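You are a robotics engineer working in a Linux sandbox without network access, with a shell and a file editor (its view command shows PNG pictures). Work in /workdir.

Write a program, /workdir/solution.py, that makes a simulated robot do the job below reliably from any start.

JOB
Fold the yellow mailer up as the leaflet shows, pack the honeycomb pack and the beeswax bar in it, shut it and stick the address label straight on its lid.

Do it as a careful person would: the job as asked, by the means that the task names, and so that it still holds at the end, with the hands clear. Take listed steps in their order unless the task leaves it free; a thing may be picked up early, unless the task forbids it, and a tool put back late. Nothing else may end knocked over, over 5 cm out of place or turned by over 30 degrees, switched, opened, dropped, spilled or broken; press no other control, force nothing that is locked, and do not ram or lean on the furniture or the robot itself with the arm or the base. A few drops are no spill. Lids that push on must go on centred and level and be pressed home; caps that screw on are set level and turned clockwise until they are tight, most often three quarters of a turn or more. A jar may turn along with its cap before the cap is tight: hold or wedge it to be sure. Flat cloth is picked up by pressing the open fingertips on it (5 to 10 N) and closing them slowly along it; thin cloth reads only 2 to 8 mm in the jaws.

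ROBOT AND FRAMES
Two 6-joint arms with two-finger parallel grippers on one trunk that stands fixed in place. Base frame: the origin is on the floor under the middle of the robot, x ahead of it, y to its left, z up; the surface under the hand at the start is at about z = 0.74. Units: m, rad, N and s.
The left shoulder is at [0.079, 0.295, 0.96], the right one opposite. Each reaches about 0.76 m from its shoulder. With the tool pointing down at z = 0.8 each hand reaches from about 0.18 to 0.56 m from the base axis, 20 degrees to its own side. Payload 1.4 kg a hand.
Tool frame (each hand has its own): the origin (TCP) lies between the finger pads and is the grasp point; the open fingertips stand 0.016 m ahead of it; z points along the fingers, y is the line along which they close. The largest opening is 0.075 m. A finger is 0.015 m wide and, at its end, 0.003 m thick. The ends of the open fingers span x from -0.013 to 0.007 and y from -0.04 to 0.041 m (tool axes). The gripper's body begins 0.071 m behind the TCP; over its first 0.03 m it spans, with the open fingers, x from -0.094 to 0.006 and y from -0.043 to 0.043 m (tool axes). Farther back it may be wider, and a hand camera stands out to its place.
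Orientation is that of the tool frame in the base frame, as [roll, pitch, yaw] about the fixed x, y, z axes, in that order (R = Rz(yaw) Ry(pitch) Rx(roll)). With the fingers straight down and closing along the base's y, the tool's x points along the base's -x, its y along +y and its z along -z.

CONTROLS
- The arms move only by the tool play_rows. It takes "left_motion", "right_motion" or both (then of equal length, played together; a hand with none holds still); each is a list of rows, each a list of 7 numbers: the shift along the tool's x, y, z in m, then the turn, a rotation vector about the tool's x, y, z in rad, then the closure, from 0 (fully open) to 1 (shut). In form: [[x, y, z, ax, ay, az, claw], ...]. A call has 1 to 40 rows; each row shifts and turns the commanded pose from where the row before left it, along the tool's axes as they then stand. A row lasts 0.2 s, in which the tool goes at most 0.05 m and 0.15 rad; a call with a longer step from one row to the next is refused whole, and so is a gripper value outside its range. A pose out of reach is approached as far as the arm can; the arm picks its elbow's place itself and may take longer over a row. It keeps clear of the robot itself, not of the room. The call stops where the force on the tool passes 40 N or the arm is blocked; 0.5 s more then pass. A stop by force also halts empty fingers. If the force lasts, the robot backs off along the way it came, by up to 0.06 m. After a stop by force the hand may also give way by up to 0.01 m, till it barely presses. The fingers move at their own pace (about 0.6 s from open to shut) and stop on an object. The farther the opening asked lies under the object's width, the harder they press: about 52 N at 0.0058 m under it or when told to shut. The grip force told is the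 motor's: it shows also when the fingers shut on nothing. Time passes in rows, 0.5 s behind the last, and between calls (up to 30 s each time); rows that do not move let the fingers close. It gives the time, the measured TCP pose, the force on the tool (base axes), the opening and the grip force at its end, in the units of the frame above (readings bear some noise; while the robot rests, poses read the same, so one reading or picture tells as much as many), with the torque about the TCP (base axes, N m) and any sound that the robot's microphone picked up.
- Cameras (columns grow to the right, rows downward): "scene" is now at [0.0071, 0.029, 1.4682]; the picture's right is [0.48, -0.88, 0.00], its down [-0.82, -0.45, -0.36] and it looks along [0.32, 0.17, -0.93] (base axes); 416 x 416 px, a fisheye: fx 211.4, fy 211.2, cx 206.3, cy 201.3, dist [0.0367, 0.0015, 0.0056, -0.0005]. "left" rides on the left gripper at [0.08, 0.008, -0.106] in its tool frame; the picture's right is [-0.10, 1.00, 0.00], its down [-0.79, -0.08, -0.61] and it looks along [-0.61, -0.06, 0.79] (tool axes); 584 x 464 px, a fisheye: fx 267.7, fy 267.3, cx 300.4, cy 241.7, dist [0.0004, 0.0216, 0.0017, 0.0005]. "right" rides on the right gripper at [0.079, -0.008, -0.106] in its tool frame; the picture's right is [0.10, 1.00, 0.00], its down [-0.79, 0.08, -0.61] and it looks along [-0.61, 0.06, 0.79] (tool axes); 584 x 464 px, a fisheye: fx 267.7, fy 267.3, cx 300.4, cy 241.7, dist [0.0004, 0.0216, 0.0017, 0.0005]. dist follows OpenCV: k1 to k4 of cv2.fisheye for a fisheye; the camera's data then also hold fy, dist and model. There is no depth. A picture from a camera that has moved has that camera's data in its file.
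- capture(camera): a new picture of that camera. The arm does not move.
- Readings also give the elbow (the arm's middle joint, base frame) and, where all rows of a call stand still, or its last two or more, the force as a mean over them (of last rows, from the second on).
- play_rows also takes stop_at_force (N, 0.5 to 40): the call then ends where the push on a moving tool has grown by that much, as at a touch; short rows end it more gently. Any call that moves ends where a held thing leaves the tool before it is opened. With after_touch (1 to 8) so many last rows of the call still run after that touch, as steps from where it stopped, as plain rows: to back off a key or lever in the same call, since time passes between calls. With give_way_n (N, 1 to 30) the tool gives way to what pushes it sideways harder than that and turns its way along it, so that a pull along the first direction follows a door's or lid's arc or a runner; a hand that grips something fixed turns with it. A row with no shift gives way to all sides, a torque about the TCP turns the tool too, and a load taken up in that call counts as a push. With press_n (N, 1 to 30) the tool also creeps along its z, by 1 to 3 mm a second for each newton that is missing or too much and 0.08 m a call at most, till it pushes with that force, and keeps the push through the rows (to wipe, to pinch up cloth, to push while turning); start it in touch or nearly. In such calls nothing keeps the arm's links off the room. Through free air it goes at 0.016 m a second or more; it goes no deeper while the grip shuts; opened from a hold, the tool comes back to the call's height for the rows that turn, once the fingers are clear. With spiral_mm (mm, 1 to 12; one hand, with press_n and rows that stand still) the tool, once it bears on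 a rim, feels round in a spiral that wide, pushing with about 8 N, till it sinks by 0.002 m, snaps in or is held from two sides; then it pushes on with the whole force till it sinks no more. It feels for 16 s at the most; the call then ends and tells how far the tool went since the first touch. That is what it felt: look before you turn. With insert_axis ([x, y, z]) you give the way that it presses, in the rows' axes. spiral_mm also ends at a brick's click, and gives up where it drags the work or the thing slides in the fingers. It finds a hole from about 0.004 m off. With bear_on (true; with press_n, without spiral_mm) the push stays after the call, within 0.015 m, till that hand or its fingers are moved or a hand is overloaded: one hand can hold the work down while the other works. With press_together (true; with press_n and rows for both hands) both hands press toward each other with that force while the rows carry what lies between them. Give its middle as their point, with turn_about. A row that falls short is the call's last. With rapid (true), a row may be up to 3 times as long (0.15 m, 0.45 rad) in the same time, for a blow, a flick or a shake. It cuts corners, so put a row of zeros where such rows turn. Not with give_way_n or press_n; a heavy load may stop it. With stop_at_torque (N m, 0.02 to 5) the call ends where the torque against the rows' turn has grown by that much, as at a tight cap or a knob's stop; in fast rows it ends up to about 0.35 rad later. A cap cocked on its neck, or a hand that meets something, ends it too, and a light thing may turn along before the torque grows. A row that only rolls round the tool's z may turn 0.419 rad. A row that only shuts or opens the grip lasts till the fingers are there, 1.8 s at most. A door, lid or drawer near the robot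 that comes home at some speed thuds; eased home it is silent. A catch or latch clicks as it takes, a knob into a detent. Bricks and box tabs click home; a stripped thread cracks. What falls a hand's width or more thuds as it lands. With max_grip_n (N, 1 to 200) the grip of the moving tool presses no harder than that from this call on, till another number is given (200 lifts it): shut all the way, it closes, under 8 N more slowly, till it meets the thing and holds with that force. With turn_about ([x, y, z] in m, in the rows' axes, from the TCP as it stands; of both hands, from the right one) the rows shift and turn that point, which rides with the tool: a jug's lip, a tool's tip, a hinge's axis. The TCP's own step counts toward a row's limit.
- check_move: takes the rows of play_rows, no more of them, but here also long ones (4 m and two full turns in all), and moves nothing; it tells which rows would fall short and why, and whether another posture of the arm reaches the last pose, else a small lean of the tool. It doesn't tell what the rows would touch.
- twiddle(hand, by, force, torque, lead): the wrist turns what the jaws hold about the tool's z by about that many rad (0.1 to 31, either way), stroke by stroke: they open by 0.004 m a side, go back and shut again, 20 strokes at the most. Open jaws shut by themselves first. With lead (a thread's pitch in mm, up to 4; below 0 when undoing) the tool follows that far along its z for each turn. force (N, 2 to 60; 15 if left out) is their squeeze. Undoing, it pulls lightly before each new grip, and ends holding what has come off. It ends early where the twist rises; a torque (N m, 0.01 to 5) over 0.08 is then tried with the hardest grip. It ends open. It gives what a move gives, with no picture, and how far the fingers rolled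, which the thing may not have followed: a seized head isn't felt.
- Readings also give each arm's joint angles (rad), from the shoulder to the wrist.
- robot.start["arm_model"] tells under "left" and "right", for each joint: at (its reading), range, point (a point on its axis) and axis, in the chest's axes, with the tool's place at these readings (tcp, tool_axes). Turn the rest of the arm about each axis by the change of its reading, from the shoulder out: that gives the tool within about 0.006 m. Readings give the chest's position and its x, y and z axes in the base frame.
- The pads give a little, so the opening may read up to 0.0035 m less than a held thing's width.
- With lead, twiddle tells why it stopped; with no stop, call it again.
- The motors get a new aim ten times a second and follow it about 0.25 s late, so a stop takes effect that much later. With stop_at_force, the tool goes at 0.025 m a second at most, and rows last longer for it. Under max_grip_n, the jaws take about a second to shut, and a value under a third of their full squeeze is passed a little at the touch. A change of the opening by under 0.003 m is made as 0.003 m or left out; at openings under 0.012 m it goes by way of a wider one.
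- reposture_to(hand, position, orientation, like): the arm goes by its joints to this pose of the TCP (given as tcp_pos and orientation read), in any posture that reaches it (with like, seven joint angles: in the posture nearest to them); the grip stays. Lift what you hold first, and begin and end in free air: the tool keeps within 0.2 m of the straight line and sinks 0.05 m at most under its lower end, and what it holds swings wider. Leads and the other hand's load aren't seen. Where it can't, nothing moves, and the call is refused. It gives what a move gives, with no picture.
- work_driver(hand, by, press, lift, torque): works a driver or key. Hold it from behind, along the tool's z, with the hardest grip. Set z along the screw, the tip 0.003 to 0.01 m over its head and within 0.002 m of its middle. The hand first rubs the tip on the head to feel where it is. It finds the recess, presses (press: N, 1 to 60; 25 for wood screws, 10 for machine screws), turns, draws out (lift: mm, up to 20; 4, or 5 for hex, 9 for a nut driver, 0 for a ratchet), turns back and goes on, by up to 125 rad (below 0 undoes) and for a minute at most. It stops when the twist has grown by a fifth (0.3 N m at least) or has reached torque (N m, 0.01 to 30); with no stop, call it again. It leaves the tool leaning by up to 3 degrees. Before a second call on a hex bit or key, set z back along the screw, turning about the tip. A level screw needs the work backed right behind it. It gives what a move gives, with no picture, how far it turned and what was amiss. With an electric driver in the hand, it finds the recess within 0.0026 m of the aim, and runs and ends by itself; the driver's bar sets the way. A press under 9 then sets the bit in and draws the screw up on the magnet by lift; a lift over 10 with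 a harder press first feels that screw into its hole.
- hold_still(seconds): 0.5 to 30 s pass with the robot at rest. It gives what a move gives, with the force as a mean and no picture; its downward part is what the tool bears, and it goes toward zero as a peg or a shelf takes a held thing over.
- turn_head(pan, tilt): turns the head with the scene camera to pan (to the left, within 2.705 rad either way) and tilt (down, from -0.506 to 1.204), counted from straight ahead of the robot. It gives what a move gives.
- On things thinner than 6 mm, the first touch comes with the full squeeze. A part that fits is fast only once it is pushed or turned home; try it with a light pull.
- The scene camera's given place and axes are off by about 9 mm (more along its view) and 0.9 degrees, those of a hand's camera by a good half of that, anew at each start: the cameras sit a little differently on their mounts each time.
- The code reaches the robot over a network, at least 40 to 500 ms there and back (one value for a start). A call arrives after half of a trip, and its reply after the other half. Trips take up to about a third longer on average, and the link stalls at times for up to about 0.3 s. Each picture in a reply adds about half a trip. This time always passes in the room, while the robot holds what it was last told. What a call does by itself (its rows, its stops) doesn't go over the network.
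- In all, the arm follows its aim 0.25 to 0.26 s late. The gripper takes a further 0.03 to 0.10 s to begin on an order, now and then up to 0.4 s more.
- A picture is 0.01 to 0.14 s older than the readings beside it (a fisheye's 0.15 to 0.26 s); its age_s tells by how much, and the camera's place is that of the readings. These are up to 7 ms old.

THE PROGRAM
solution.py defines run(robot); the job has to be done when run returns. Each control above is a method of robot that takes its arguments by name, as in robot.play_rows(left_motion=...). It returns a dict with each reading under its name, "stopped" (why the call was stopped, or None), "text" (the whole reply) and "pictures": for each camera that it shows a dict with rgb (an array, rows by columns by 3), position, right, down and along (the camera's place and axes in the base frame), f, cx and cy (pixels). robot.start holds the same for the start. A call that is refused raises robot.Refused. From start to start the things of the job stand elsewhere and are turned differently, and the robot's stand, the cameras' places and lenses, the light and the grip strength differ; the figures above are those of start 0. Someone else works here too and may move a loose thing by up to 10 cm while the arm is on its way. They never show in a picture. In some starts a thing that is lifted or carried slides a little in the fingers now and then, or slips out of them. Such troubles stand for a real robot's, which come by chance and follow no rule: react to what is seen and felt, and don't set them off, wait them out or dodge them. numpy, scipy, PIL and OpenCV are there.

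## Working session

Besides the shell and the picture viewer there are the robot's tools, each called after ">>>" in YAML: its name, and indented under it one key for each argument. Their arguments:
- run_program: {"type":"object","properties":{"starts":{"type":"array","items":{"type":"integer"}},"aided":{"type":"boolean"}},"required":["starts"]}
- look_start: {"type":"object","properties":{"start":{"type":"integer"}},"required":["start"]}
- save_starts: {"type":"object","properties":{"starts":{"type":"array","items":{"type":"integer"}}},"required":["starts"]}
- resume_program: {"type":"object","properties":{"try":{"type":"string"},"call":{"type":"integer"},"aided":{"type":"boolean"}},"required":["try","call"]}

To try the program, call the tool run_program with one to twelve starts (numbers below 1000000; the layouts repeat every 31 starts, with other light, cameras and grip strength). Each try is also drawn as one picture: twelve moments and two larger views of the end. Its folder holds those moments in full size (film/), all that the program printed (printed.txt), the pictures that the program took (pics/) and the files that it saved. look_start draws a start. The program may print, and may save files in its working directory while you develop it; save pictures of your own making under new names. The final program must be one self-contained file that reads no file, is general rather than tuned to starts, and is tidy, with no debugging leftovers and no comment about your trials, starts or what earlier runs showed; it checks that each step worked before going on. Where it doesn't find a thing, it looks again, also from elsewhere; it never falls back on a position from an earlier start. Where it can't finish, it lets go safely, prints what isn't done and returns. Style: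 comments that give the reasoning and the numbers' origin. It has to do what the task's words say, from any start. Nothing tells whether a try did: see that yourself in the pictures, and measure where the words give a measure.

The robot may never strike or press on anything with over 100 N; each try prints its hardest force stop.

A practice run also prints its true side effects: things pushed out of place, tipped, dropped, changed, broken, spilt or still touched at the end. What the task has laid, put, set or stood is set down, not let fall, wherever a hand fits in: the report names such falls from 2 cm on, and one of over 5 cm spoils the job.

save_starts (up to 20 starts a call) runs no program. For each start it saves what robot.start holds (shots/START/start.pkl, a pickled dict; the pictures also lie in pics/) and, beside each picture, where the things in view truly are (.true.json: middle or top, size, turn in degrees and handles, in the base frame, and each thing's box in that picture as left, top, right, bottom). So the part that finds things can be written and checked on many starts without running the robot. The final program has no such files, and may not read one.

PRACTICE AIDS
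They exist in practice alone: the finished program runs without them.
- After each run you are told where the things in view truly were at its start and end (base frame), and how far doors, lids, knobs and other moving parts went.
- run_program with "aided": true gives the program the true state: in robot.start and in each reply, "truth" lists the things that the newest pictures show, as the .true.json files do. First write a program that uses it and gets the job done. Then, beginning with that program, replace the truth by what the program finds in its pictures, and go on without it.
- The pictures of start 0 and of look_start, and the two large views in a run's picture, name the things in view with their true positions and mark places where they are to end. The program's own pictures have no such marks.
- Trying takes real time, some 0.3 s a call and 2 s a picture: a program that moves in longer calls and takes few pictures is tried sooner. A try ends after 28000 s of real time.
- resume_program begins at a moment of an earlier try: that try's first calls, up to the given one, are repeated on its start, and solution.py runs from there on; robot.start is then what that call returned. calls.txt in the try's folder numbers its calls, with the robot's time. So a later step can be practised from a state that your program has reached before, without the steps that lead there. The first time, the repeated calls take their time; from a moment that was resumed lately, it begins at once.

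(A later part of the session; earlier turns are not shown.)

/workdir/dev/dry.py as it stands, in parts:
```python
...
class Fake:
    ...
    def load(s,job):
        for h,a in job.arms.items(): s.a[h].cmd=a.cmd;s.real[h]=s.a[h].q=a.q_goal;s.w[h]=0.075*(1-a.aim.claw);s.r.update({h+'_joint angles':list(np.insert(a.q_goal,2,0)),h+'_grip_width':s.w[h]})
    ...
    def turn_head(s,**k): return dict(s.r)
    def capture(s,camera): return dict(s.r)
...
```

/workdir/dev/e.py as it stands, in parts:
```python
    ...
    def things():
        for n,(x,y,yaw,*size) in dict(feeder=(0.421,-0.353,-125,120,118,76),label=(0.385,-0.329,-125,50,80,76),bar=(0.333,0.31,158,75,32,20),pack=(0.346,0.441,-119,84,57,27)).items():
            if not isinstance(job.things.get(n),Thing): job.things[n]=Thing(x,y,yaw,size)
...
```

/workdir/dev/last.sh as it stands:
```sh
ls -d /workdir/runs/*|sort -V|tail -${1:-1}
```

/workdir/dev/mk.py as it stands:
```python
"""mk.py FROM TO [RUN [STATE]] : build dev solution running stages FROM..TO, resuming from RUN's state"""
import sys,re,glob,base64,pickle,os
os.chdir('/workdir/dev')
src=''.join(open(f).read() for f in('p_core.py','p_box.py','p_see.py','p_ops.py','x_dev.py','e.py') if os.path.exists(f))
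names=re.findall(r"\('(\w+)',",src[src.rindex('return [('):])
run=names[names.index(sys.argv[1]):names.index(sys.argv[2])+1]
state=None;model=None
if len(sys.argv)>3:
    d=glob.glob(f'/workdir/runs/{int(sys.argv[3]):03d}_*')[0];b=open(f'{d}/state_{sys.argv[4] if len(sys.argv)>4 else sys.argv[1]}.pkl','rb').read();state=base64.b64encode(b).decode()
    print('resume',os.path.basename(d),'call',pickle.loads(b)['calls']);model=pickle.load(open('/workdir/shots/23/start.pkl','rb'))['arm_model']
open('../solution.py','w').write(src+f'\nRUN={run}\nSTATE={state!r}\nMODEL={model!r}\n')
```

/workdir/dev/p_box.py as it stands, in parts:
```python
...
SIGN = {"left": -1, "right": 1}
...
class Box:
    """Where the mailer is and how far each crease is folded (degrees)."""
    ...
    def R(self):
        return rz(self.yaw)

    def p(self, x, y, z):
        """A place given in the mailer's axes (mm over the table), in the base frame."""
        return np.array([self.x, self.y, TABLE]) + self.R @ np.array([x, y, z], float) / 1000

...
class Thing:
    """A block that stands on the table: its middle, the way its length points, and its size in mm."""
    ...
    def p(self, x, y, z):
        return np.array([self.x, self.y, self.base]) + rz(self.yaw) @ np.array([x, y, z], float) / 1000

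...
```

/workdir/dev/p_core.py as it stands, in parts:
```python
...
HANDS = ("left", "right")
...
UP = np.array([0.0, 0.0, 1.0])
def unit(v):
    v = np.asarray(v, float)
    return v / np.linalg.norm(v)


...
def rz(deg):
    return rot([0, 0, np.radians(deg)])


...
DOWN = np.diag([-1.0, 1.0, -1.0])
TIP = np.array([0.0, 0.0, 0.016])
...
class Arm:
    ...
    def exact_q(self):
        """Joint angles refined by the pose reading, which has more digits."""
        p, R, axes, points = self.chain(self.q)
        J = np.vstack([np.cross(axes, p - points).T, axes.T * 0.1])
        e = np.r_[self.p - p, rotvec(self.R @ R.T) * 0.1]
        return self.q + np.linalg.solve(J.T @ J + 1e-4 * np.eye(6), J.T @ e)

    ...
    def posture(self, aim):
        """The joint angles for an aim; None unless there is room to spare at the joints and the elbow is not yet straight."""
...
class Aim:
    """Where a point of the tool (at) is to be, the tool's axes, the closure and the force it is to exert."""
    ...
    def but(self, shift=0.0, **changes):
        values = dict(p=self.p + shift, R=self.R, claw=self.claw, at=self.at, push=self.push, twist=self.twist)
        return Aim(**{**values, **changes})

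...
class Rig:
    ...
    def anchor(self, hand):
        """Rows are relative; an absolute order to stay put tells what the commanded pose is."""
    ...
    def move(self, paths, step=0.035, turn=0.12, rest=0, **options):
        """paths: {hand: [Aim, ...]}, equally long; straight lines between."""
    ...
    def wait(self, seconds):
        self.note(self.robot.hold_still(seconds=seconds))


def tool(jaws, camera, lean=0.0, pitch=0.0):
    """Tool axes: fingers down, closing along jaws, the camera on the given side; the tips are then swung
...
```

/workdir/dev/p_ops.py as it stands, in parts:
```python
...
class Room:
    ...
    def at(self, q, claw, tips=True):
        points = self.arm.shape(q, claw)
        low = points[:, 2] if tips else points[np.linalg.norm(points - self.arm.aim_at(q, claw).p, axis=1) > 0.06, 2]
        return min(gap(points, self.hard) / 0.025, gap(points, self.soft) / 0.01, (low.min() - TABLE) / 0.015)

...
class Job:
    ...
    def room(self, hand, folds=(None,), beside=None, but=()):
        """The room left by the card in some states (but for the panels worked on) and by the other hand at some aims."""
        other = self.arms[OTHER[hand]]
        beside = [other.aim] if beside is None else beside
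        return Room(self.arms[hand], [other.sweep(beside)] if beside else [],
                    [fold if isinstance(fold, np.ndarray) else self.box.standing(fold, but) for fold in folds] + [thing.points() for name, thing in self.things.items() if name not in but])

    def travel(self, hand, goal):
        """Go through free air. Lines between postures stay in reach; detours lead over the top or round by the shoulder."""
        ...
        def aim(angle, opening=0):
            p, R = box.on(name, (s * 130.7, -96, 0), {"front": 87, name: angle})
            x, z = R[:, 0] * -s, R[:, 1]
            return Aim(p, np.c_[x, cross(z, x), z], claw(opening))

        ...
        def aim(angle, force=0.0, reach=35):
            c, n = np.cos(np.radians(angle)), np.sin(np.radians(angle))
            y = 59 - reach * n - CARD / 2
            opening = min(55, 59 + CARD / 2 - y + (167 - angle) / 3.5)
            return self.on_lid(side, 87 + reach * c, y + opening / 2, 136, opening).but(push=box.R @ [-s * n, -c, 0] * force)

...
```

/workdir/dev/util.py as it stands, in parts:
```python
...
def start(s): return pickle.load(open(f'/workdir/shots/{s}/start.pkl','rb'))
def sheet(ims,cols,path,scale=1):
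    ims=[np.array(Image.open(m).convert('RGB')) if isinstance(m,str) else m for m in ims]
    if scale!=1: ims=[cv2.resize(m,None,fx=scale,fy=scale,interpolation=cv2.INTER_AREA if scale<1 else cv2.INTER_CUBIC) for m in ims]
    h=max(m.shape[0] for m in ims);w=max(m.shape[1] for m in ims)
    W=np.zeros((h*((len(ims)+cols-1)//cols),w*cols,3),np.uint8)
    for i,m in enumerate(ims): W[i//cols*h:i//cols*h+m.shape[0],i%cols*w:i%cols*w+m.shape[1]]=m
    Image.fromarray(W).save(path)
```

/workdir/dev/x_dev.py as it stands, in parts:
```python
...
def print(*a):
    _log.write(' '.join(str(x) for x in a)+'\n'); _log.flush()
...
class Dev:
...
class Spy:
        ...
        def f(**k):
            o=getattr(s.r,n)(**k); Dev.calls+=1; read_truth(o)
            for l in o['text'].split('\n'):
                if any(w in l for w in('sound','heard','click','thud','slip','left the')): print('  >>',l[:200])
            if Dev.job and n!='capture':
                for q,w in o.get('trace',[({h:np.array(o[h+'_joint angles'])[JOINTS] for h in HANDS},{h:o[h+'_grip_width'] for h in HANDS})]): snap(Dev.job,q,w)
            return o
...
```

```bash
cd /workdir/dev; cat fit0.py; echo ----; cat cal0.py; echo ----; cat cal1.py; echo; python3 -c "
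import json
for t in json.load(open('/workdir/shots/23/pics/000_scene.true.json'))['things'][:40]: print({k:v for k,v in t.items() if k not in('box',)})
" | cut -c1-330 | head -30; ls ../runs | tail -5
```

```text
from util import *
from scipy.spatial.transform import Rotation as Rot
from scipy.optimize import least_squares
from scipy.ndimage import map_coordinates
HALF=[(11,-116.5),(94.7,-116.5),(95,-114),(125,-114),(147,-102),(147,-62),None,(152,-58),(156,-58),(163,-55.5),(219,-55.5),(219,55.5),(163,55.5),(156,58),(152,58),None,(147,62),(147,102),(125,114),(100,114),None,(95,122),(112,135),(129,172),(129,215),(87,228),None,(82,235),(82,268),(78,279),(67,283),(0,283)]
def samples(half,step=4):
    P=[];N=[]
    for a,b in zip(half[:-1],half[1:]):
        if a is None or b is None: continue
        a=np.array(a,float);b=np.array(b,float);L=np.linalg.norm(b-a)
        n=int(L/step)
        for t in (np.arange(n)+.5)/max(n,1):
            d=(b-a)/L
            P.append(a+(b-a)*t);N.append([d[1],-d[0]])
    P=np.array(P);N=np.array(N)
    return np.r_[P,P*[-1,1]]/1000,np.r_[N,N*[-1,1]]
def yel(rgb):
    f=cv2.GaussianBlur(rgb.astype(np.float32),(0,0),0.7)
    return (f[...,0]+f[...,1])/2-f[...,2]
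def moved(p,x):
    R=Rot.from_rotvec(x[:3]).as_matrix();q=dict(p)
    for k in('right','down','along'): q[k]=R@p[k]
    q['position']=p['position']+x[3:6]
    return q
def ortho(p):
    q=dict(p);U,_,V=np.linalg.svd(np.c_[p['right'],p['down'],p['along']]);R=U@V
    q['right'],q['down'],q['along']=R.T;return q
def fit(p,o,ex,ey,half=HALF):
    p=ortho(p)
    P,N=samples(half);W=o+P[:,:1]*ex+P[:,1:]*ey;WN=N[:,:1]*ex+N[:,1:]*ey
    Y=yel(p['rgb']);x=np.zeros(6)
    for rad in(25,18,12,8,5,3,3):
        q=moved(p,x);uv=project(q,W)
        t=project(q,W+0.001*np.cross([0,0,1],WN))-uv;t/=np.linalg.norm(t,axis=1)[:,None]
        n=np.c_[t[:,1],-t[:,0]];sg=np.sign(np.sum(n*(project(q,W+0.001*WN)-uv),1));n*=sg[:,None]
        s=np.arange(-rad-2,rad+2.01,0.5)
        S=uv[:,None]+s[None,:,None]*n[:,None]
        v=map_coordinates(Y,[S[...,1],S[...,0]],order=1)
        g=v[:,:-8]-v[:,8:]; g2=v[:,2:-6]-v[:,6:-2]
        good=(v[:,8:]<-8)&(v[:,:-8]>50)
        sc=np.where(good,g2,0)
        k=np.argmax(sc,1);ok=(sc.max(1)>20)&(k>0)&(k<sc.shape[1]-1)
        i=np.arange(len(k));k=np.clip(k,1,sc.shape[1]-2)
        a,b,c=g2[i,k-1],g2[i,k],g2[i,k+1]
        off=s[4:-4][k]+0.5*np.clip(0.5*(a-c)/(a-2*b+c-1e-9),-1,1)
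        E=uv+off[:,None]*n
        f=lambda x:np.r_[np.sum((project(moved(p,x),W[ok])-E[ok])*n[ok],1),x[:3]/0.1,x[3:]/0.02]
        r=least_squares(f,x,loss='cauchy',f_scale=max(rad/6,0.5));x=r.x
    return moved(p,x),x,ok.sum(),np.median(np.abs(r.fun))
if __name__=='__main__':
    st,log=pickle.load(open('/workdir/runs/006_start23/log.pkl','rb'))
    a=np.radians(-89.3);ex=np.array([np.cos(a),np.sin(a),0]);ey=np.array([-ex[1],ex[0],0])
    o=np.array([0.359,-0.012,0.7428])
    ims=[]
    for l in log:
        q,x,n,m=fit(l[3],o,ex,ey)
        h=l[0];tcp=np.array(l[2][h+'_tcp_pos'])
        dt=Rot.from_rotvec(x[:3]).apply(tcp-l[3]['position'])+q['position']-tcp
        print(h,np.round(np.degrees(x[:3]),1),np.round(x[3:]*1000,1),'tcp',np.round(dt*1000,1),n,round(m,2),np.round(l[2][h+'_joint angles'],1),'cmd',np.round((tcp-l[1][0])*1000,1))
        if n>150 and m<0.6:
            im=rect(q,o+ey*0.083,ex,-ey,1380,1260,1/3000);ims+=[im,im[:,::-1]]
    M=np.median(ims,0).astype(np.uint8)
    Image.fromarray(M).save('/workdir/blank.png')
    M=M[:,660:].copy()
    for x in range(0,230,10):
        cv2.line(M,(30+x*3,0),(30+x*3,6),(0,0,0)); 
        if x%20==0: cv2.putText(M,str(x),(20+x*3,20),0,0.4,(255,255,255))
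    for y in range(-120,300,10):
        for x in range(0,230,10): M[np.clip(630-(y-83)*3,0,1259),30+x*3]=(255,0,0) if (x%50 or y%50) else (0,0,0)
        if y%20==0: cv2.putText(M,str(y),(0,634-(y-83)*3),0,0.4,(0,0,0))
    Image.fromarray(M).save('/workdir/v.png')
HALF2=[(11,-116.5),(94.7,-116.5),None,(96,-114.8),(123,-113),(148.5,-100),(148.5,-66),None,(158,-56.5),(218,-53.5),(218,-44),None,(220.5,-40),(220.5,-22),None,(218,-18),(218,18),None,(220.5,22),(220.5,40),None,(218,44),(218,53.5),(158,56.5),None,(148.5,66),(148.5,100),(123,113.5),(104,114.5),None,(100,123.5),(110,131),(122,146),(135.5,168),(135.5,209),(90,224.5),None,(82.5,235),(82.5,262),(80,274),(74,281),(64,284),(0,284)]
----
from fit0 import *
import sys
def axes(model,q):
    R=np.eye(3);t=np.zeros(3);out=[]
    for j in (0,1,3,4,5,6):
        a=R@np.array(model['axis'][j]);a/=np.linalg.norm(a);p=R@np.array(model['point'][j])+t
        out.append((a,p+[0,0,0.96]))
        Q=Rot.from_rotvec(a*(q[j]-model['at'][j])).as_matrix()
        R=Q@R;t=Q@(t-p)+p
    return out,R@model['tcp']+t+[0,0,0.96]
def getdata(path,o,yaw):
    st,log=pickle.load(open(path,'rb'))
    a=np.radians(yaw);ex=np.array([np.cos(a),np.sin(a),0]);ey=np.array([-ex[1],ex[0],0])
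    D={'left':[],'right':[]}
    for l in log:
        q,x,n,m=fit(l[3],o,ex,ey,HALF2)
        if n<150 or m>0.8: continue
        h=l[0];tcp=np.array(l[2][h+'_tcp_pos']);R=Rot.from_euler('xyz',l[2][h+'_orientation']).as_matrix()
        ax,t=axes(st['arm_model'][h],l[2][h+'_joint angles'])
        D[h].append(dict(x=x,cam=l[3]['position'],tcp=tcp,R=R,ax=ax,fk=t-tcp,m=m,q=l[2][h+'_joint angles']))
    return D
def grav(d):
    ax=d['ax'];pts=[(ax[1][1]+ax[2][1])/2,(ax[2][1]+ax[3][1])/2,ax[3][1],ax[4][1],d['tcp']+d['R']@[-0.04,0,-0.09]]
    ms=[1.4,1.0,0.45,0.4,0.9];out=[]
    for j,(a,p) in enumerate(ax):
        out.append(sum(a@np.cross(pts[k]-p,[0,0,-9.81*ms[k]]) for k in range(5) if k>=j-1))
    return np.array(out)
def J(d):
    return np.array([np.r_[a,np.cross(a,d['cam']-p)] for a,p in d['ax']]).T
def Jm(d):
    R=d['R'];return np.block([[R,np.zeros((3,3))],[np.zeros((3,3)),R]])
if __name__=='__main__':
    np.set_printoptions(precision=2,suppress=True,linewidth=150)
    D=getdata('/workdir/runs/006_start23/log.pkl',np.array([0.359,-0.012,0.7428]),-89.3)
    for h in D:
        print(h,np.abs([d['fk'] for d in D[h]]).max(0)*1000,np.array([d['m'] for d in D[h]]))
        for name in('off','off+grav','off+base'):
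            A=[];b=[]
            for d in D[h]:
                B=np.array([np.r_[[0,0,1],np.cross([0,0,1],d['cam']-[.36,0,0])],[0,0,0,1,0,0],[0,0,0,0,1,0]]).T
                cols=[J(d)*0.03,Jm(d)*[.01,.01,.01,.004,.004,.004],B*[.005,.0005,.0005]]
                if 'grav' in name: cols.append(J(d)*grav(d)*[0,.003,.003,.02,.02,.05])
                if 'base' in name: cols.append(np.array([np.r_[e,np.cross(e,d['cam']-d['ax'][0][1])] for e in np.eye(3)]+list(np.eye(6)[3:])).T*[.02,.02,.02,.003,.003,.003])
                W=np.array([1/.002]*3+[1/.0007]*3)
                A.append(np.hstack(cols)*W[:,None]);b.append(d['x']*W)
            A=np.vstack(A);b=np.concatenate(b)
            x=np.linalg.solve(A.T@A+np.eye(A.shape[1]),A.T@b)
            r=((A@x-b).reshape(-1,6)/W)
            print(name,'rms deg',np.degrees(r[:,:3].std(0)),'mm',r[:,3:].std(0)*1000,'\n   off',np.degrees(x[:6]*.03),x[6:])
----
from cal0 import *
D=getdata('/workdir/runs/006_start23/log.pkl',np.array([0.359,-0.012,0.7428]),-89.3)
out={}
for h in D:
    A=[];b=[]
    S=np.r_[[0.03]*6,.02,.02,.02,.003,.003,.003,.01,.01,.01,.004,.004,.004]
    for d in D[h]:
        cols=[J(d),np.array([np.r_[e,np.cross(e,d['cam']-d['ax'][0][1])] for e in np.eye(3)]+list(np.eye(6)[3:])).T,Jm(d)]
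        W=np.array([1/.002]*3+[1/.0007]*3)
        A.append(np.hstack(cols)*S*W[:,None]);b.append(d['x']*W)
    A=np.vstack(A);b=np.concatenate(b)
    out[h]=np.round(np.linalg.solve(A.T@A+np.eye(18),A.T@b)*S,5).tolist()
print('CAL23=',out)

{'name': 'yellow mailer', 'centre': [0.359, -0.012, 0.741], 'size': [0.196, 0.118, 0.003], 'yaw': -89.0, 'tilt': 0, 'foot_top_z': [0.74, 0.743]}
{'name': 'honeycomb pack', 'centre': [0.346, 0.441, 0.753], 'size': [0.084, 0.057, 0.027], 'yaw': -119.0, 'tilt': 0, 'foot_top_z': [0.74, 0.767]}
{'name': 'yellow mailer inside', 'top': [0.363, -0.011, 0.743], 'size': [0.152, 0.091], 'yaw': -89.0}
{'name': 'beeswax bar', 'centre': [0.333, 0.31, 0.75], 'size': [0.075, 0.032, 0.02], 'yaw': 158.0, 'tilt': 0, 'foot_top_z': [0.74, 0.76]}
{'name': 'address label', 'centre': [0.385, -0.329, 0.815], 'size': [0.05, 0.08, 0.0], 'yaw': -125.0, 'tilt': 0, 'foot_top_z': [0.815, 0.816]}
{'name': 'yellow mailer right outer wall', 'centre': [0.36, -0.139, 0.741], 'moves': 'turns', 'axis': [-1.0, -0.01, 0.0], 'pivot': [0.36, -0.11, 0.741], 'now': -0.0, 'shut_open': [90.0, 0.0]}
{'name': 'yellow mailer right front ear', 'centre': [0.274, -0.133, 0.741], 'handles': [[0.278, -0.154, 0.741]], 'moves': 'turns', 'axis': [-1.0, -0.01, 0.0], 'pivot': [0.271, -0.107, 0.741], 'now': -0.0, 'shut_open': [90.0, 0.0]}
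{'name': 'yellow mailer right wall top', 'centre': [0.361, -0.171, 0.741], 'moves': 'turns', 'axis': [-1.0, -0.01, 0.0], 'pivot': [0.361, -0.168, 0.741], 'now': 0.0, 'shut_open': [90.0, 0.0]}
{'name': 'yellow mailer front wall', 'centre': [0.271, -0.012, 0.741], 'moves': 'turns', 'axis': [-0.01, 1.0, 0.0], 'pivot': [0.3, -0.012, 0.741], 'now': 0.0, 'shut_open': [90.0, 0.0]}
{'name': 'yellow mailer right inner wall', 'centre': [0.361, -0.203, 0.741], 'handles': [[0.361, -0.224, 0.741]], 'moves': 'turns', 'axis': [-1.0, -0.01, 0.0], 'pivot': [0.361, -0.175, 0.741], 'now': 0.0, 'shut_open': [90.0, 0.0]}
{'name': 'yellow mailer right back ear', 'centre': [0.447, -0.132, 0.741], 'handles': [[0.443, -0.153, 0.741]], 'moves': 'turns', 'axis': [-1.0, -0.01, 0.0], 'pivot': [0.449, -0.106, 0.741], 'now': 0.0, 'shut_open': [90.0, 0.0]}
{'name': 'yellow mailer back wall', 'centre': [0.447, -0.011, 0.741], 'moves': 'turns', 'axis': [0.01, -1.0, 0.0], 'pivot': [0.418, -0.011, 0.741], 'now': -0.0, 'shut_open': [90.0, 0.0]}
{'name': 'yellow mailer left inner wall', 'centre': [0.357, 0.18, 0.741], 'handles': [[0.357, 0.201, 0.741]], 'moves': 'turns', 'axis': [1.0, 0.01, 0.0], 'pivot': [0.358, 0.152, 0.741], 'now': 0.0, 'shut_open': [90.0, 0.0]}
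{'name': 'yellow mailer left front ear', 'centre': [0.271, 0.109, 0.741], 'handles': [[0.275, 0.13, 0.741]], 'moves': 'turns', 'axis': [1.0, 0.01, 0.0], 'pivot': [0.269, 0.082, 0.741], 'now': -0.0, 'shut_open': [90.0, 0.0]}
{'name': 'yellow mailer left outer wall', 'centre': [0.358, 0.116, 0.741], 'moves': 'turns', 'axis': [1.0, 0.01, 0.0], 'pivot': [0.358, 0.087, 0.741], 'now': -0.0, 'shut_open': [90.0, 0.0]}
{'name': 'yellow mailer right lid wing', 'centre': [0.536, -0.118, 0.741], 'handles': [[0.549, -0.138, 0.741]], 'moves': 'turns', 'axis': [-1.0, -0.01, 0.0], 'pivot': [0.533, -0.097, 0.741], 'now': 0.0, 'shut_open': [90.0, 0.0]}
044_start23
045_start23
046_start23
047_start23
048_start23
```

```bash
cd /workdir/dev; python3 -c "
from util import *
import glob
d=sorted(glob.glob('/workdir/runs/04*'))
print(d)
fs=sorted(glob.glob('/workdir/runs/045*/pics/*scene.png'))
print(len(fs),fs[:3])
fs=[sorted(glob.glob(x+'/pics/*scene.png')) for x in sorted(glob.glob('/workdir/runs/0[34]*'))]
print([len(f) for f in fs])
ims=[f[-1] for f in fs if f][::2][:9]
sheet(ims,3,'/workdir/v.png')
"
```

```text
['/workdir/runs/040_start23', '/workdir/runs/041_start23', '/workdir/runs/042_start23', '/workdir/runs/043_start23', '/workdir/runs/044_start23', '/workdir/runs/045_start23', '/workdir/runs/046_start23', '/workdir/runs/047_start23', '/workdir/runs/048_start23']
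2 ['/workdir/runs/045_start23/pics/281_scene.png', '/workdir/runs/045_start23/pics/302_scene.png']
[15, 1, 2, 2, 6, 6, 6, 6, 5, 8, 5, 5, 2, 2, 2, 2, 1, 0, 0]
```

View /workdir/v.png

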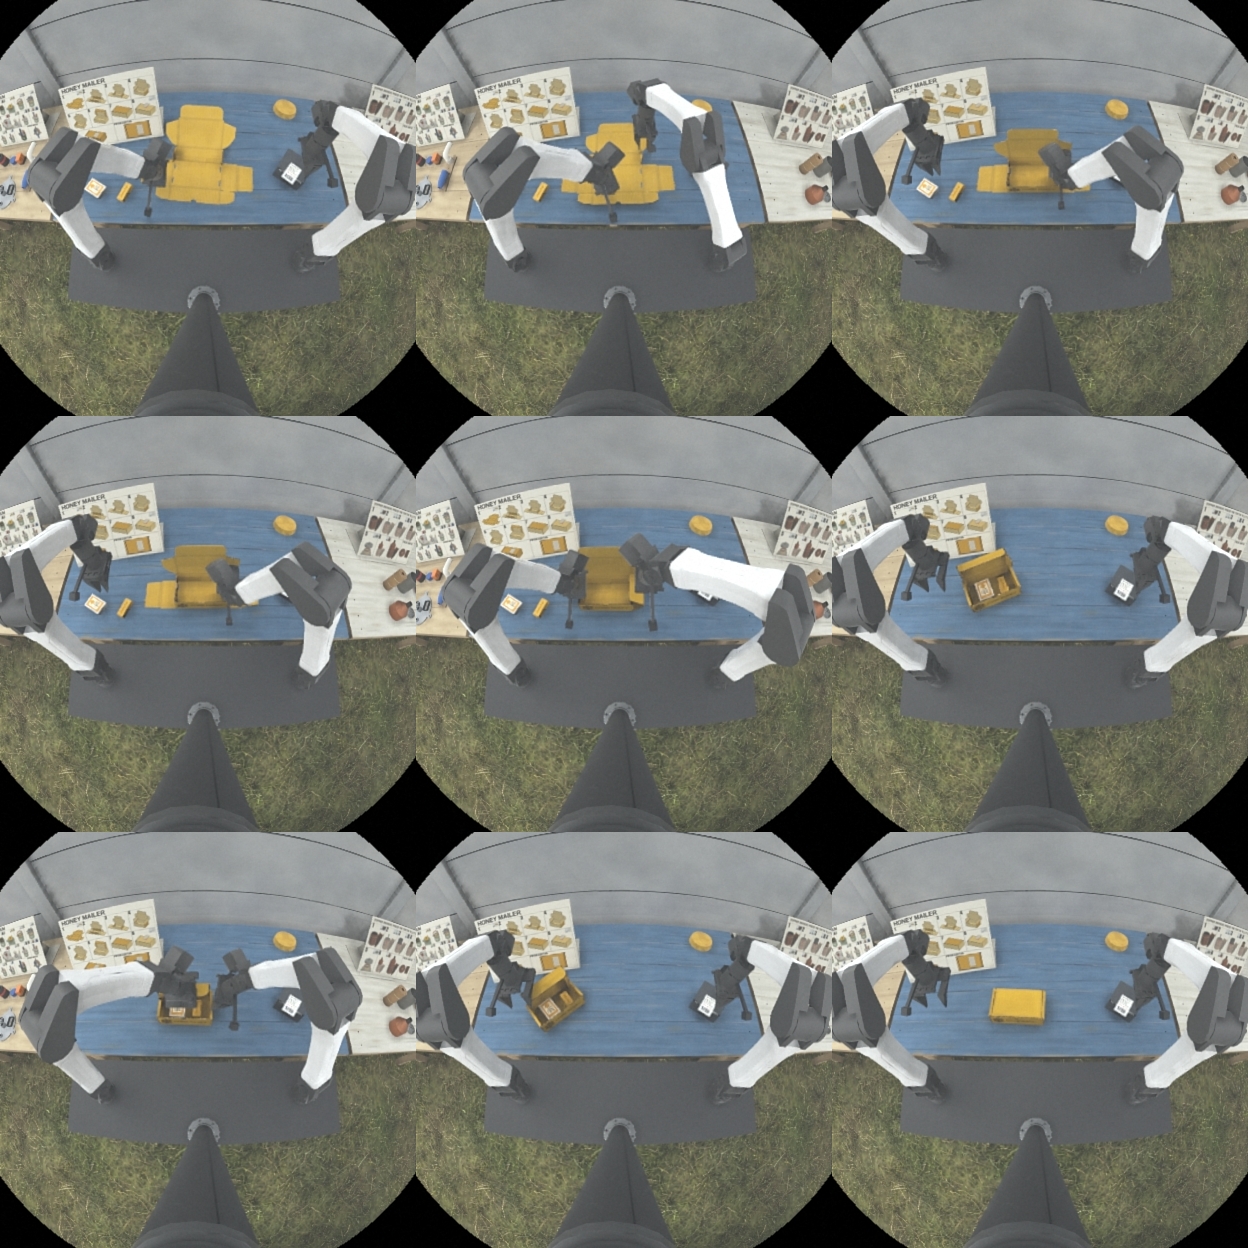

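```bash
cd /workdir/dev; python3 -c "
from util import *
np.set_printoptions(precision=2,suppress=True,linewidth=170)
st,log=pickle.load(open('/workdir/runs/006_start23/log.pkl','rb'))
for l in log[:14]: print(l[0],l[1][0],l[1][1][:,2],l[1][1][:,0],np.array(l[2][l[0]+'_joint angles']))
sheet([l[3]['rgb'] for l in log[:12]],4,'/workdir/v.png',0.55)
print({k:(v if k!='rgb' else v.shape) for k,v in log[0][3].items()})
print(st['pictures']['scene'].keys())
"; cat view.py | head -40
```

```text
left [0.32 0.2  0.87] [ 0.35 -0.68 -0.64] [ 0.04  0.69 -0.72] [ 0.07 -0.27  0.    2.68  0.19  0.86 -1.18]
left [0.37 0.15 0.92] [ 0.19 -0.5  -0.85] [-0.46  0.72 -0.53] [ 0.33  0.09  0.    2.    0.66  1.14 -0.62]
left [0.31 0.1  0.93] [ 0.24 -0.37 -0.9 ] [-0.87  0.33 -0.37] [ 0.57 -0.01  0.    2.06  0.66  1.38  0.19]
left [0.37 0.03 0.88] [ 0.49  0.08 -0.87] [-0.53  0.82 -0.22] [ 0.9   0.49  0.    1.68  0.7   2.01 -0.09]
left [0.27 0.11 0.86] [ 0.74 -0.19 -0.64] [-0.67 -0.28 -0.69] [ 0.9  -0.29  0.    2.81 -0.13  2.05  0.91]
left [0.36 0.09 0.98] [ 0.02 -0.03 -1.  ] [-0.15  0.99 -0.04] [ 0.68  0.44  0.    1.3   1.36  1.55 -0.73]
left [0.38 0.08 0.88] [ 0.3  -0.07 -0.95] [-0.56  0.8  -0.23] [ 0.69  0.4   0.    1.76  0.7   1.7  -0.27]
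left [0.42 0.06 0.85] [ 0.31 -0.51 -0.8 ] [-0.53  0.61 -0.59] [ 0.51  0.39  0.    1.97  0.21  1.28 -0.29]
left [0.31 0.11 0.87] [ 0.36 -0.62 -0.7 ] [-0.17  0.69 -0.7 ] [ 0.52 -0.15  0.    2.59 -0.02  1.2  -0.58]
left [0.38 0.27 0.9 ] [ 0.16 -0.67 -0.72] [-0.6   0.52 -0.61] [-0.17  0.24  0.    1.94  0.9   0.82 -1.  ]
left [ 0.32 -0.05  0.92] [ 0.45  0.13 -0.88] [-0.89  0.13 -0.44] [1.05 0.64 0.   1.22 1.15 2.04 0.92]
left [0.34 0.17 0.85] [ 0.29 -0.63 -0.72] [ 0.11  0.77 -0.63] [ 0.24 -0.04  0.    2.57  0.05  1.   -1.16]
left [0.35 0.03 0.95] [ 0.2  -0.01 -0.98] [-0.59  0.8  -0.13] [ 0.82  0.51  0.    1.31  1.18  1.7  -0.12]
left [0.34 0.06 0.92] [ 0.24 -0.37 -0.9 ] [-0.97  0.   -0.26] [0.55 0.17 0.   1.93 0.63 1.37 0.54]
{'position': array([0.29, 0.33, 0.88]), 'right': array([0.93, 0.16, 0.33]), 'down': array([-0.31, -0.15,  0.94]), 'along': array([ 0.2 , -0.98, -0.09]), 'f': 267.7, 'cx': 300.4, 'cy': 241.7, 'fy': 267.3, 'dist': array([0.  , 0.02, 0.  , 0.  ]), 'model': 'fisheye', 'age_s': 0.22, 'rgb': (464, 584, 3)}
dict_keys(['position', 'right', 'down', 'along', 'f', 'cx', 'cy', 'fy', 'dist', 'model', 'age_s', 'rgb'])
"""offline: clearance check and drawing of recorded states (list of dict(q={h:q},w={h:w},box=(x,y,yaw,angles),tag))"""
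import sys,pickle,numpy as np,cv2
from scipy.spatial import cKDTree,ConvexHull
G={}
exec(open('/workdir/dev/p_core.py').read()+open('/workdir/dev/p_box.py').read(),G)
def bx(x,y,z): return np.array([[a,b,c] for a in x for b in y for c in z],float)
def cyl(a,b,r):
    a=np.array(a,float);b=np.array(b,float);d=(b-a)/np.linalg.norm(b-a);u=np.cross(d,[.3,.5,.8]);u/=np.linalg.norm(u);v=np.cross(d,u)
    c=np.array([r*(np.cos(t)*u+np.sin(t)*v) for t in np.arange(8)*np.pi/4]);return np.r_[a+c,b+c]
F1=np.array([[6,0,16],[6,3,16],[-6,0,16],[-6,3,16],[6,0,-55],[6,22,-55],[-60,0,-35],[-60,24,-35],[-60,0,-55],[-60,28,-55]],float)
F2=np.array([[6,0,-55],[6,22,-55],[-60,0,-35],[-60,24,-35],[-100,0,-45],[-100,28,-45],[-100,0,-71],[-100,28,-71],[6,0,-71],[6,22,-71]],float)
def cloud(V,d):
    H=ConvexHull(V);o=[]
    for s in H.simplices:
        a,b,c=V[s];n=int(max(np.linalg.norm(b-a),np.linalg.norm(c-a),np.linalg.norm(c-b))/d)+1
        o+=[a+(b-a)*i/n+(c-a)*j/n for i in range(n+1) for j in range(n+1-i)]
    o=np.array(o);return o[np.unique(np.round(o/(d*.7)),axis=0,return_index=True)[1]]
FIX=lambda s:[bx((-94,6),(-43,43),(-101,-71)),cyl((-44,0,-101),(-44,0,-200),33),cyl((-10,0,-100),(80,8*s,-122),9),bx((68,98),(8*s-15,8*s+15),(-136,-104))]
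FC=np.r_[cloud(F1,4),F1,cloud(F2,7)];XC={s:np.vstack([cloud(V,8) for V in FIX(s)]) for s in(1,-1)}
def hand(arm,q,w,cl=False):
    p,R,ax,pt=arm.true_chain(q);s=1 if arm.name=='left' else -1;T=lambda V:p*1000+V@R.T;pt=pt*1000
    fg=lambda V:[T((V+[0,w*500,0])*[1,k,1]) for k in(1,-1)]
    links=[cyl(pt[3]-ax[3]*38,pt[3]+ax[3]*38,33),cyl(pt[4]-ax[4]*70,pt[4]+ax[4]*20,30),cyl(pt[3],pt[2]+(pt[3]-pt[2])*.05+[0,0,40],30),cyl(pt[1],pt[2],32)]
    if cl:
        L=[a+(b-a)*t for V in links[:3] for a,b in zip(V[:8],V[8:]) for t in np.linspace(0,1,10)]
        return np.vstack(fg(FC)+[T(XC[s]),L])
    return fg(F1)+fg(F2)+[T(V) for V in FIX(s)]+links
def panels(box):
    fr=box.frames();o={}
    for n,(_,_,_,P) in G['PANELS'].items():
        R,t=fr[n];o[n]=(box.R@R,box.p(*t)*1000,np.array(P,float))
    return o
def clear(arms,st):
    C={h:hand(arms[h],st['q'][h],st['w'][h],True) for h in arms};o={}
    o['hh']=cKDTree(C['left']).query(C['right'],distance_upper_bound=60)[0].min()
    box=G['Box'](*st['box'])
    for h,c in C.items():
        p,R=arms[h].true_chain(st['q'][h])[:2];far=((c-p*1000)@R)[:,2]<-8;k=h[0]
        o[k+'.table']=c[far,2].min()-740
        o[k+'.plat']=np.linalg.norm(np.maximum(np.abs(c-[0,0,880])-[140,400,20],0),axis=1).min()
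```

View /workdir/v.png

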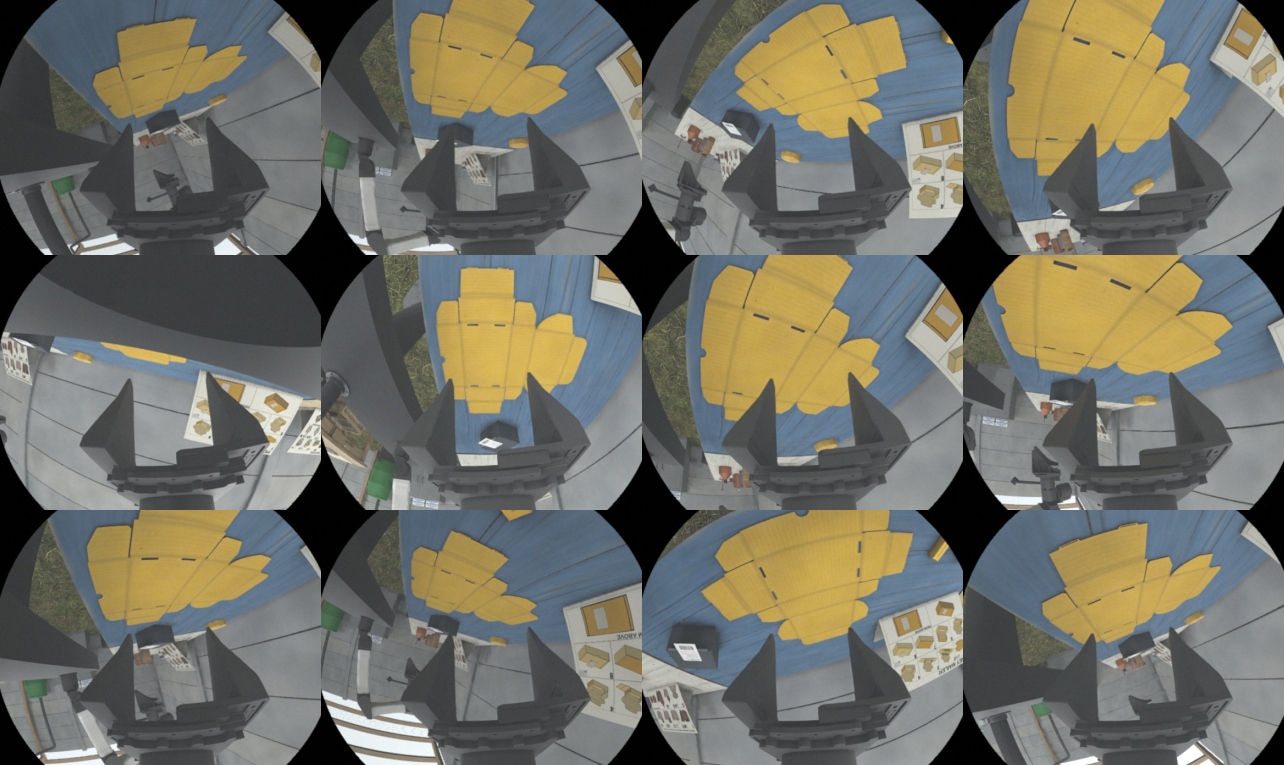

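```bash
cd /workdir/dev; cp e.py e_stages.py; cat > e_survey.py <<'EOF'
def stages(job):
    g=job.rig;data=[]
    def pic(cam):
        r=g.robot.capture(camera=cam)
        data.append(dict(cam=cam,pic=r['pictures'][cam],truth=r.get('truth'),q={h:a.exact_q() for h,a in job.arms.items()},pose={h:(a.p,a.R) for h,a in job.arms.items()},w={h:a.width for h,a in job.arms.items()}))
        pickle.dump(dict(start={k:v for k,v in g.robot.start.items() if k!='pictures'},data=data),open('survey.pkl','wb'))
        for t in r.get('truth',[]):
            if 'centre' in t and 'size' in t and 'mailer' not in t['name'] and 'label' != t['name'][-5:]:
                job.things[t['name']]=Thing(*t['centre'][:2],t['yaw'],np.array(t['size'])*1000)
    stow=lambda h:Aim([0.2,-SIGN[h]*0.53,0.98],rz(-SIGN[h]*40)@DOWN,1)
    def init():
        for h in HANDS: g.anchor(h)
        g.robot.turn_head(pan=0,tilt=1.2)
        g.move({h:[job.arms[h].aim.but(UP*0.03,claw=1),Aim([0.3,-SIGN[h]*0.36,0.99],DOWN,1),stow(h)] for h in HANDS},step=0.049,rest=2)
        pic('scene');T=Dev.true;job.box=Box(T.x,T.y,T.yaw)
    def cal():
        rng=np.random.default_rng(1)
        for h in HANDS:
            arm=job.arms[h];room=job.room(h);A=[]
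            mid=job.box.p(0,50,0)
            out=np.degrees(np.arctan2(*(mid-arm.point[0])[1::-1]))
            while len(A)<12:
                az=out+rng.uniform(-80,80);R=rz(az)@tool(Y,-X,rng.uniform(-30,30),rng.uniform(0,40))
                cam=mid+rng.uniform(-.05,.05,3)*[1,1,0]-R@unit([-0.35,0,1])*rng.uniform(0.22,0.34)
                a=Aim(cam-R@([0.08,0,-0.106]-TIP),R,1);q=arm.posture(a)
                if q is not None and a.p[2]>0.82 and room.at(q,1)>=1: A.append((q,a))
            while A:
                A.sort(key=lambda x:np.abs(x[0]-arm.q_goal).max());q,a=A.pop(0)
                job.travel(h,a);g.wait(0.5);pic(h)
            job.travel(h,stow(h))
        pic('scene')
    return [('init',init),('cal',cal)]
EOF
cp e_survey.py e.py; python3 mk.py init cal
```

```text
(no output)
```

>>> run_program:
  starts: [8,3,14]
  aided: true

```text
start 8: the program ran to its end; ended at 124 s after 80 calls; force stops 0; side effects: none; picture: runs/049_start8/film.png
truly, at the start (base frame, m): yellow mailer middle [0.393, 0.112, 0.741], turned 117.0 degrees; honeycomb pack middle [0.553, 0.401, 0.753], turned 6.0 degrees; yellow mailer inside top [0.39, 0.111, 0.743], turned 117.0 degrees; beeswax bar middle [0.4, 0.381, 0.75], turned -61.0 degrees; address label middle [0.326, -0.194, 0.815], turned -73.0 degrees; yellow mailer left lid wing middle [0.285, -0.063, 0.741], turned to 0.0 degrees (shut 90.0, open 0.0); yellow mailer lid middle [0.238, 0.034, 0.741], turned to -0.0 degrees (shut 90.0, open 0.0); yellow mailer left back ear middle [0.37, -0.035, 0.741], turned to 0.0 degrees (shut 90.0, open 0.0); yellow mailer tuck flap middle [0.164, -0.003, 0.741], turned to -0.0 degrees (shut 90.0, open 0.0); yellow mailer back wall middle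 [0.315, 0.073, 0.741], turned to -0.0 degrees (shut 90.0, open 0.0); label feeder middle [0.367, -0.182, 0.777], turned -73.0 degrees; yellow mailer right inner wall middle [0.307, 0.284, 0.741], turned to 0.0 degrees (shut 90.0, open 0.0); yellow mailer right lid wing middle [0.188, 0.13, 0.741], turned to 0.0 degrees (shut 90.0, open 0.0); yellow mailer left outer wall middle [0.451, -0.002, 0.741], turned to -0.0 degrees (shut 90.0, open 0.0); yellow mailer right wall top middle [0.322, 0.255, 0.741], turned to 0.0 degrees (shut 90.0, open 0.0); yellow mailer left wall top middle [0.465, -0.03, 0.741], turned to 0.0 degrees (shut 90.0, open 0.0)
truly, at the end (base frame, m): yellow mailer middle [0.393, 0.112, 0.741], turned 117.0 degrees; honeycomb pack middle [0.553, 0.401, 0.753], turned 6.0 degrees; yellow mailer inside top [0.39, 0.111, 0.743], turned 117.0 degrees; beeswax bar middle [0.4, 0.381, 0.75], turned -61.0 degrees; address label middle [0.326, -0.194, 0.815], turned -73.0 degrees; yellow mailer right inner wall middle [0.307, 0.284, 0.741], turned to 0.0 degrees (shut 90.0, open 0.0); yellow mailer right wall top middle [0.322, 0.255, 0.741], turned to 0.0 degrees (shut 90.0, open 0.0); yellow mailer right outer wall middle [0.336, 0.226, 0.741], turned to -0.0 degrees (shut 90.0, open 0.0); yellow mailer right front ear middle [0.416, 0.259, 0.741], turned to -0.0 degrees (shut 90.0, open 0.0); yellow mailer right back ear middle [0.262, 0.181, 0.741], turned to 0.0 degrees (shut 90.0, open 0.0); label feeder middle [0.367, -0.182, 0.777], turned -73.0 degrees
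truly, parts that move: yellow mailer left lid wing turns from 90 (shut) to 0 (open) degrees: 0 at the start, 0 to 0 on the way, 0 at the end; yellow mailer lid turns from 90 (shut) to 0 (open) degrees: -0 at the start, -0 to -0 on the way, -0 at the end; yellow mailer left back ear turns from 90 (shut) to 0 (open) degrees: 0 at the start, 0 to 0 on the way, 0 at the end; yellow mailer tuck flap turns from 90 (shut) to 0 (open) degrees: -0 at the start, -0 to -0 on the way, -0 at the end; yellow mailer back wall turns from 90 (shut) to 0 (open) degrees: -0 at the start, -0 to -0 on the way, -0 at the end; yellow mailer right inner wall turns from 90 (shut) to 0 (open) degrees: 0 at the start, 0 to 0 on the way, 0 at the end; yellow mailer right lid wing turns from 90 (shut) to 0 (open) degrees: 0 at the start, 0 to 0 on the way, 0 at the end; yellow mailer left outer wall turns from 90 (shut) to 0 (open) degrees: -0 at the start, -0 to -0 on the way, -0 at the end

start 3: the program ran to its end; ended at 114 s after 80 calls; force stops 0; side effects: none; picture: runs/049_start3/film.png
truly, at the start (base frame, m): yellow mailer middle [0.495, 0.037, 0.741], turned -47.0 degrees; honeycomb pack middle [0.453, 0.489, 0.753], turned 28.0 degrees; yellow mailer inside top [0.498, 0.04, 0.743], turned -47.0 degrees; beeswax bar middle [0.498, 0.331, 0.75], turned -99.0 degrees; address label middle [0.438, -0.233, 0.815], turned -81.0 degrees; yellow mailer left inner wall middle [0.365, 0.178, 0.741], turned to 0.0 degrees (shut 90.0, open 0.0); yellow mailer left wall top middle [0.387, 0.155, 0.741], turned to 0.0 degrees (shut 90.0, open 0.0); yellow mailer left outer wall middle [0.409, 0.131, 0.741], turned to -0.0 degrees (shut 90.0, open 0.0); yellow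 mailer left back ear middle [0.477, 0.185, 0.741], turned to 0.0 degrees (shut 90.0, open 0.0); yellow mailer left front ear middle [0.35, 0.067, 0.741], turned to -0.0 degrees (shut 90.0, open 0.0); yellow mailer left lid wing middle [0.551, 0.236, 0.741], turned to 0.0 degrees (shut 90.0, open 0.0); label feeder middle [0.48, -0.226, 0.777], turned -81.0 degrees; yellow mailer back wall middle [0.56, 0.097, 0.741], turned to -0.0 degrees (shut 90.0, open 0.0); yellow mailer front wall middle [0.431, -0.022, 0.741], turned to 0.0 degrees (shut 90.0, open 0.0); yellow mailer lid middle [0.624, 0.156, 0.741], turned to -0.0 degrees (shut 90.0, open 0.0); yellow mailer tuck flap middle [0.684, 0.212, 0.741], turned to -0.0 degrees (shut 90.0, open 0.0)
truly, at the end (base frame, m): yellow mailer middle [0.495, 0.037, 0.741], turned -47.0 degrees; honeycomb pack middle [0.453, 0.489, 0.753], turned 28.0 degrees; yellow mailer inside top [0.498, 0.04, 0.743], turned -47.0 degrees; beeswax bar middle [0.498, 0.331, 0.75], turned -99.0 degrees; address label middle [0.438, -0.233, 0.815], turned -81.0 degrees
truly, parts that move: yellow mailer left inner wall turns from 90 (shut) to 0 (open) degrees: 0 at the start, 0 to 0 on the way, 0 at the end; yellow mailer left wall top turns from 90 (shut) to 0 (open) degrees: 0 at the start, 0 to 0 on the way, 0 at the end; yellow mailer left outer wall turns from 90 (shut) to 0 (open) degrees: -0 at the start, -0 to -0 on the way, -0 at the end; yellow mailer left back ear turns from 90 (shut) to 0 (open) degrees: 0 at the start, 0 to 0 on the way, 0 at the end; yellow mailer left front ear turns from 90 (shut) to 0 (open) degrees: -0 at the start, -0 to -0 on the way, -0 at the end; yellow mailer left lid wing turns from 90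 (shut) to 0 (open) degrees: 0 at the start, 0 to 0 on the way, 0 at the end; yellow mailer back wall turns from 90 (shut) to 0 (open) degrees: -0 at the start, -0 to -0 on the way, -0 at the end; yellow mailer front wall turns from 90 (shut) to 0 (open) degrees: 0 at the start, 0 to 0 on the way, 0 at the end

start 14: the program ran to its end; ended at 97 s after 80 calls; force stops 0; side effects: none; picture: runs/049_start14/film.png
truly, at the start (base frame, m): yellow mailer middle [0.536, 0.094, 0.741], turned 147.0 degrees; honeycomb pack middle [0.408, 0.365, 0.753], turned -75.0 degrees; yellow mailer inside top [0.534, 0.09, 0.743], turned 147.0 degrees; beeswax bar middle [0.517, 0.377, 0.75], turned 18.0 degrees; address label middle [0.581, -0.204, 0.815], turned -89.0 degrees; yellow mailer right lid wing middle [0.349, 0.007, 0.741], turned to 0.0 degrees (shut 90.0, open 0.0); yellow mailer tuck flap middle [0.395, -0.121, 0.741], turned to -0.0 degrees (shut 90.0, open 0.0); yellow mailer lid middle [0.44, -0.052, 0.741], turned to -0.0 degrees (shut 90.0, open 0.0); yellow mailer right back ear middle [0.387, 0.088, 0.741], turned to 0.0 degrees (shut 90.0, open 0.0); yellow mailer back wall middle [0.487, 0.02, 0.741], turned to -0.0 degrees (shut 90.0, open 0.0); yellow mailer left lid wing middle [0.53, -0.113, 0.741], turned to 0.0 degrees (shut 90.0, open 0.0); yellow mailer right outer wall middle [0.429, 0.164, 0.741], turned to -0.0 degrees (shut 90.0, open 0.0); yellow mailer right wall top middle [0.402, 0.182, 0.741], turned to 0.0 degrees (shut 90.0, open 0.0); yellow mailer right inner wall middle [0.376, 0.199, 0.741], turned to 0.0 degrees (shut 90.0, open 0.0); yellow mailer left back ear middle [0.589, -0.045, 0.741], turned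 to 0.0 degrees (shut 90.0, open 0.0); yellow mailer right front ear middle [0.482, 0.233, 0.741], turned to -0.0 degrees (shut 90.0, open 0.0)
truly, at the end (base frame, m): yellow mailer middle [0.536, 0.094, 0.741], turned 147.0 degrees; honeycomb pack middle [0.408, 0.365, 0.753], turned -75.0 degrees; yellow mailer inside top [0.534, 0.09, 0.743], turned 147.0 degrees; beeswax bar middle [0.517, 0.377, 0.75], turned 18.0 degrees; address label middle [0.581, -0.204, 0.815], turned -89.0 degrees
truly, parts that move: yellow mailer right lid wing turns from 90 (shut) to 0 (open) degrees: 0 at the start, 0 to 0 on the way, 0 at the end; yellow mailer tuck flap turns from 90 (shut) to 0 (open) degrees: -0 at the start, -0 to -0 on the way, -0 at the end; yellow mailer lid turns from 90 (shut) to 0 (open) degrees: -0 at the start, -0 to -0 on the way, -0 at the end; yellow mailer right back ear turns from 90 (shut) to 0 (open) degrees: 0 at the start, 0 to 0 on the way, 0 at the end; yellow mailer back wall turns from 90 (shut) to 0 (open) degrees: -0 at the start, -0 to -0 on the way, -0 at the end; yellow mailer left lid wing turns from 90 (shut) to 0 (open) degrees: 0 at the start, 0 to 0 on the way, 0 at the end; yellow mailer right outer wall turns from 90 (shut) to 0 (open) degrees: -0 at the start, -0 to -0 on the way, -0 at the end; yellow mailer right wall top turns from 90 (shut) to 0 (open) degrees: 0 at the start, 0 to 0 on the way, 0 at the end
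```

```bash
cd /workdir/dev; for d in $(./last.sh 3); do echo $d; cat $d/log.txt; ls -l --time-style=full-iso $d/state_init.pkl $d/state_end.pkl; done
```

```text
/workdir/runs/049_start3
== init 0.0 0 0
== cal 6.5 5 5
-rw-r--r-- 1 agent agent 5114 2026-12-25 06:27:27.899744404 +0000 /workdir/runs/049_start3/state_end.pkl
-rw-r--r-- 1 agent agent 3475 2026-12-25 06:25:46.796966018 +0000 /workdir/runs/049_start3/state_init.pkl
/workdir/runs/049_start8
== init 0.0 0 0
out of reach left [200. 530. 980.] 0.015 [-56.1   8.6  91.7  79.7  90.  -16.1]
== cal 7.8 5 6
-rw-r--r-- 1 agent agent 5185 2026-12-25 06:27:32.404094721 +0000 /workdir/runs/049_start8/state_end.pkl
-rw-r--r-- 1 agent agent 3475 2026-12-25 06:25:45.512099521 +0000 /workdir/runs/049_start8/state_init.pkl
/workdir/runs/049_start14
== init 0.0 0 0
== cal 6.5 5 5
-rw-r--r-- 1 agent agent 5114 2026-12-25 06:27:20.883994554 +0000 /workdir/runs/049_start14/state_end.pkl
-rw-r--r-- 1 agent agent 3475 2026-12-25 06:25:47.056099452 +0000 /workdir/runs/049_start14/state_init.pkl
```

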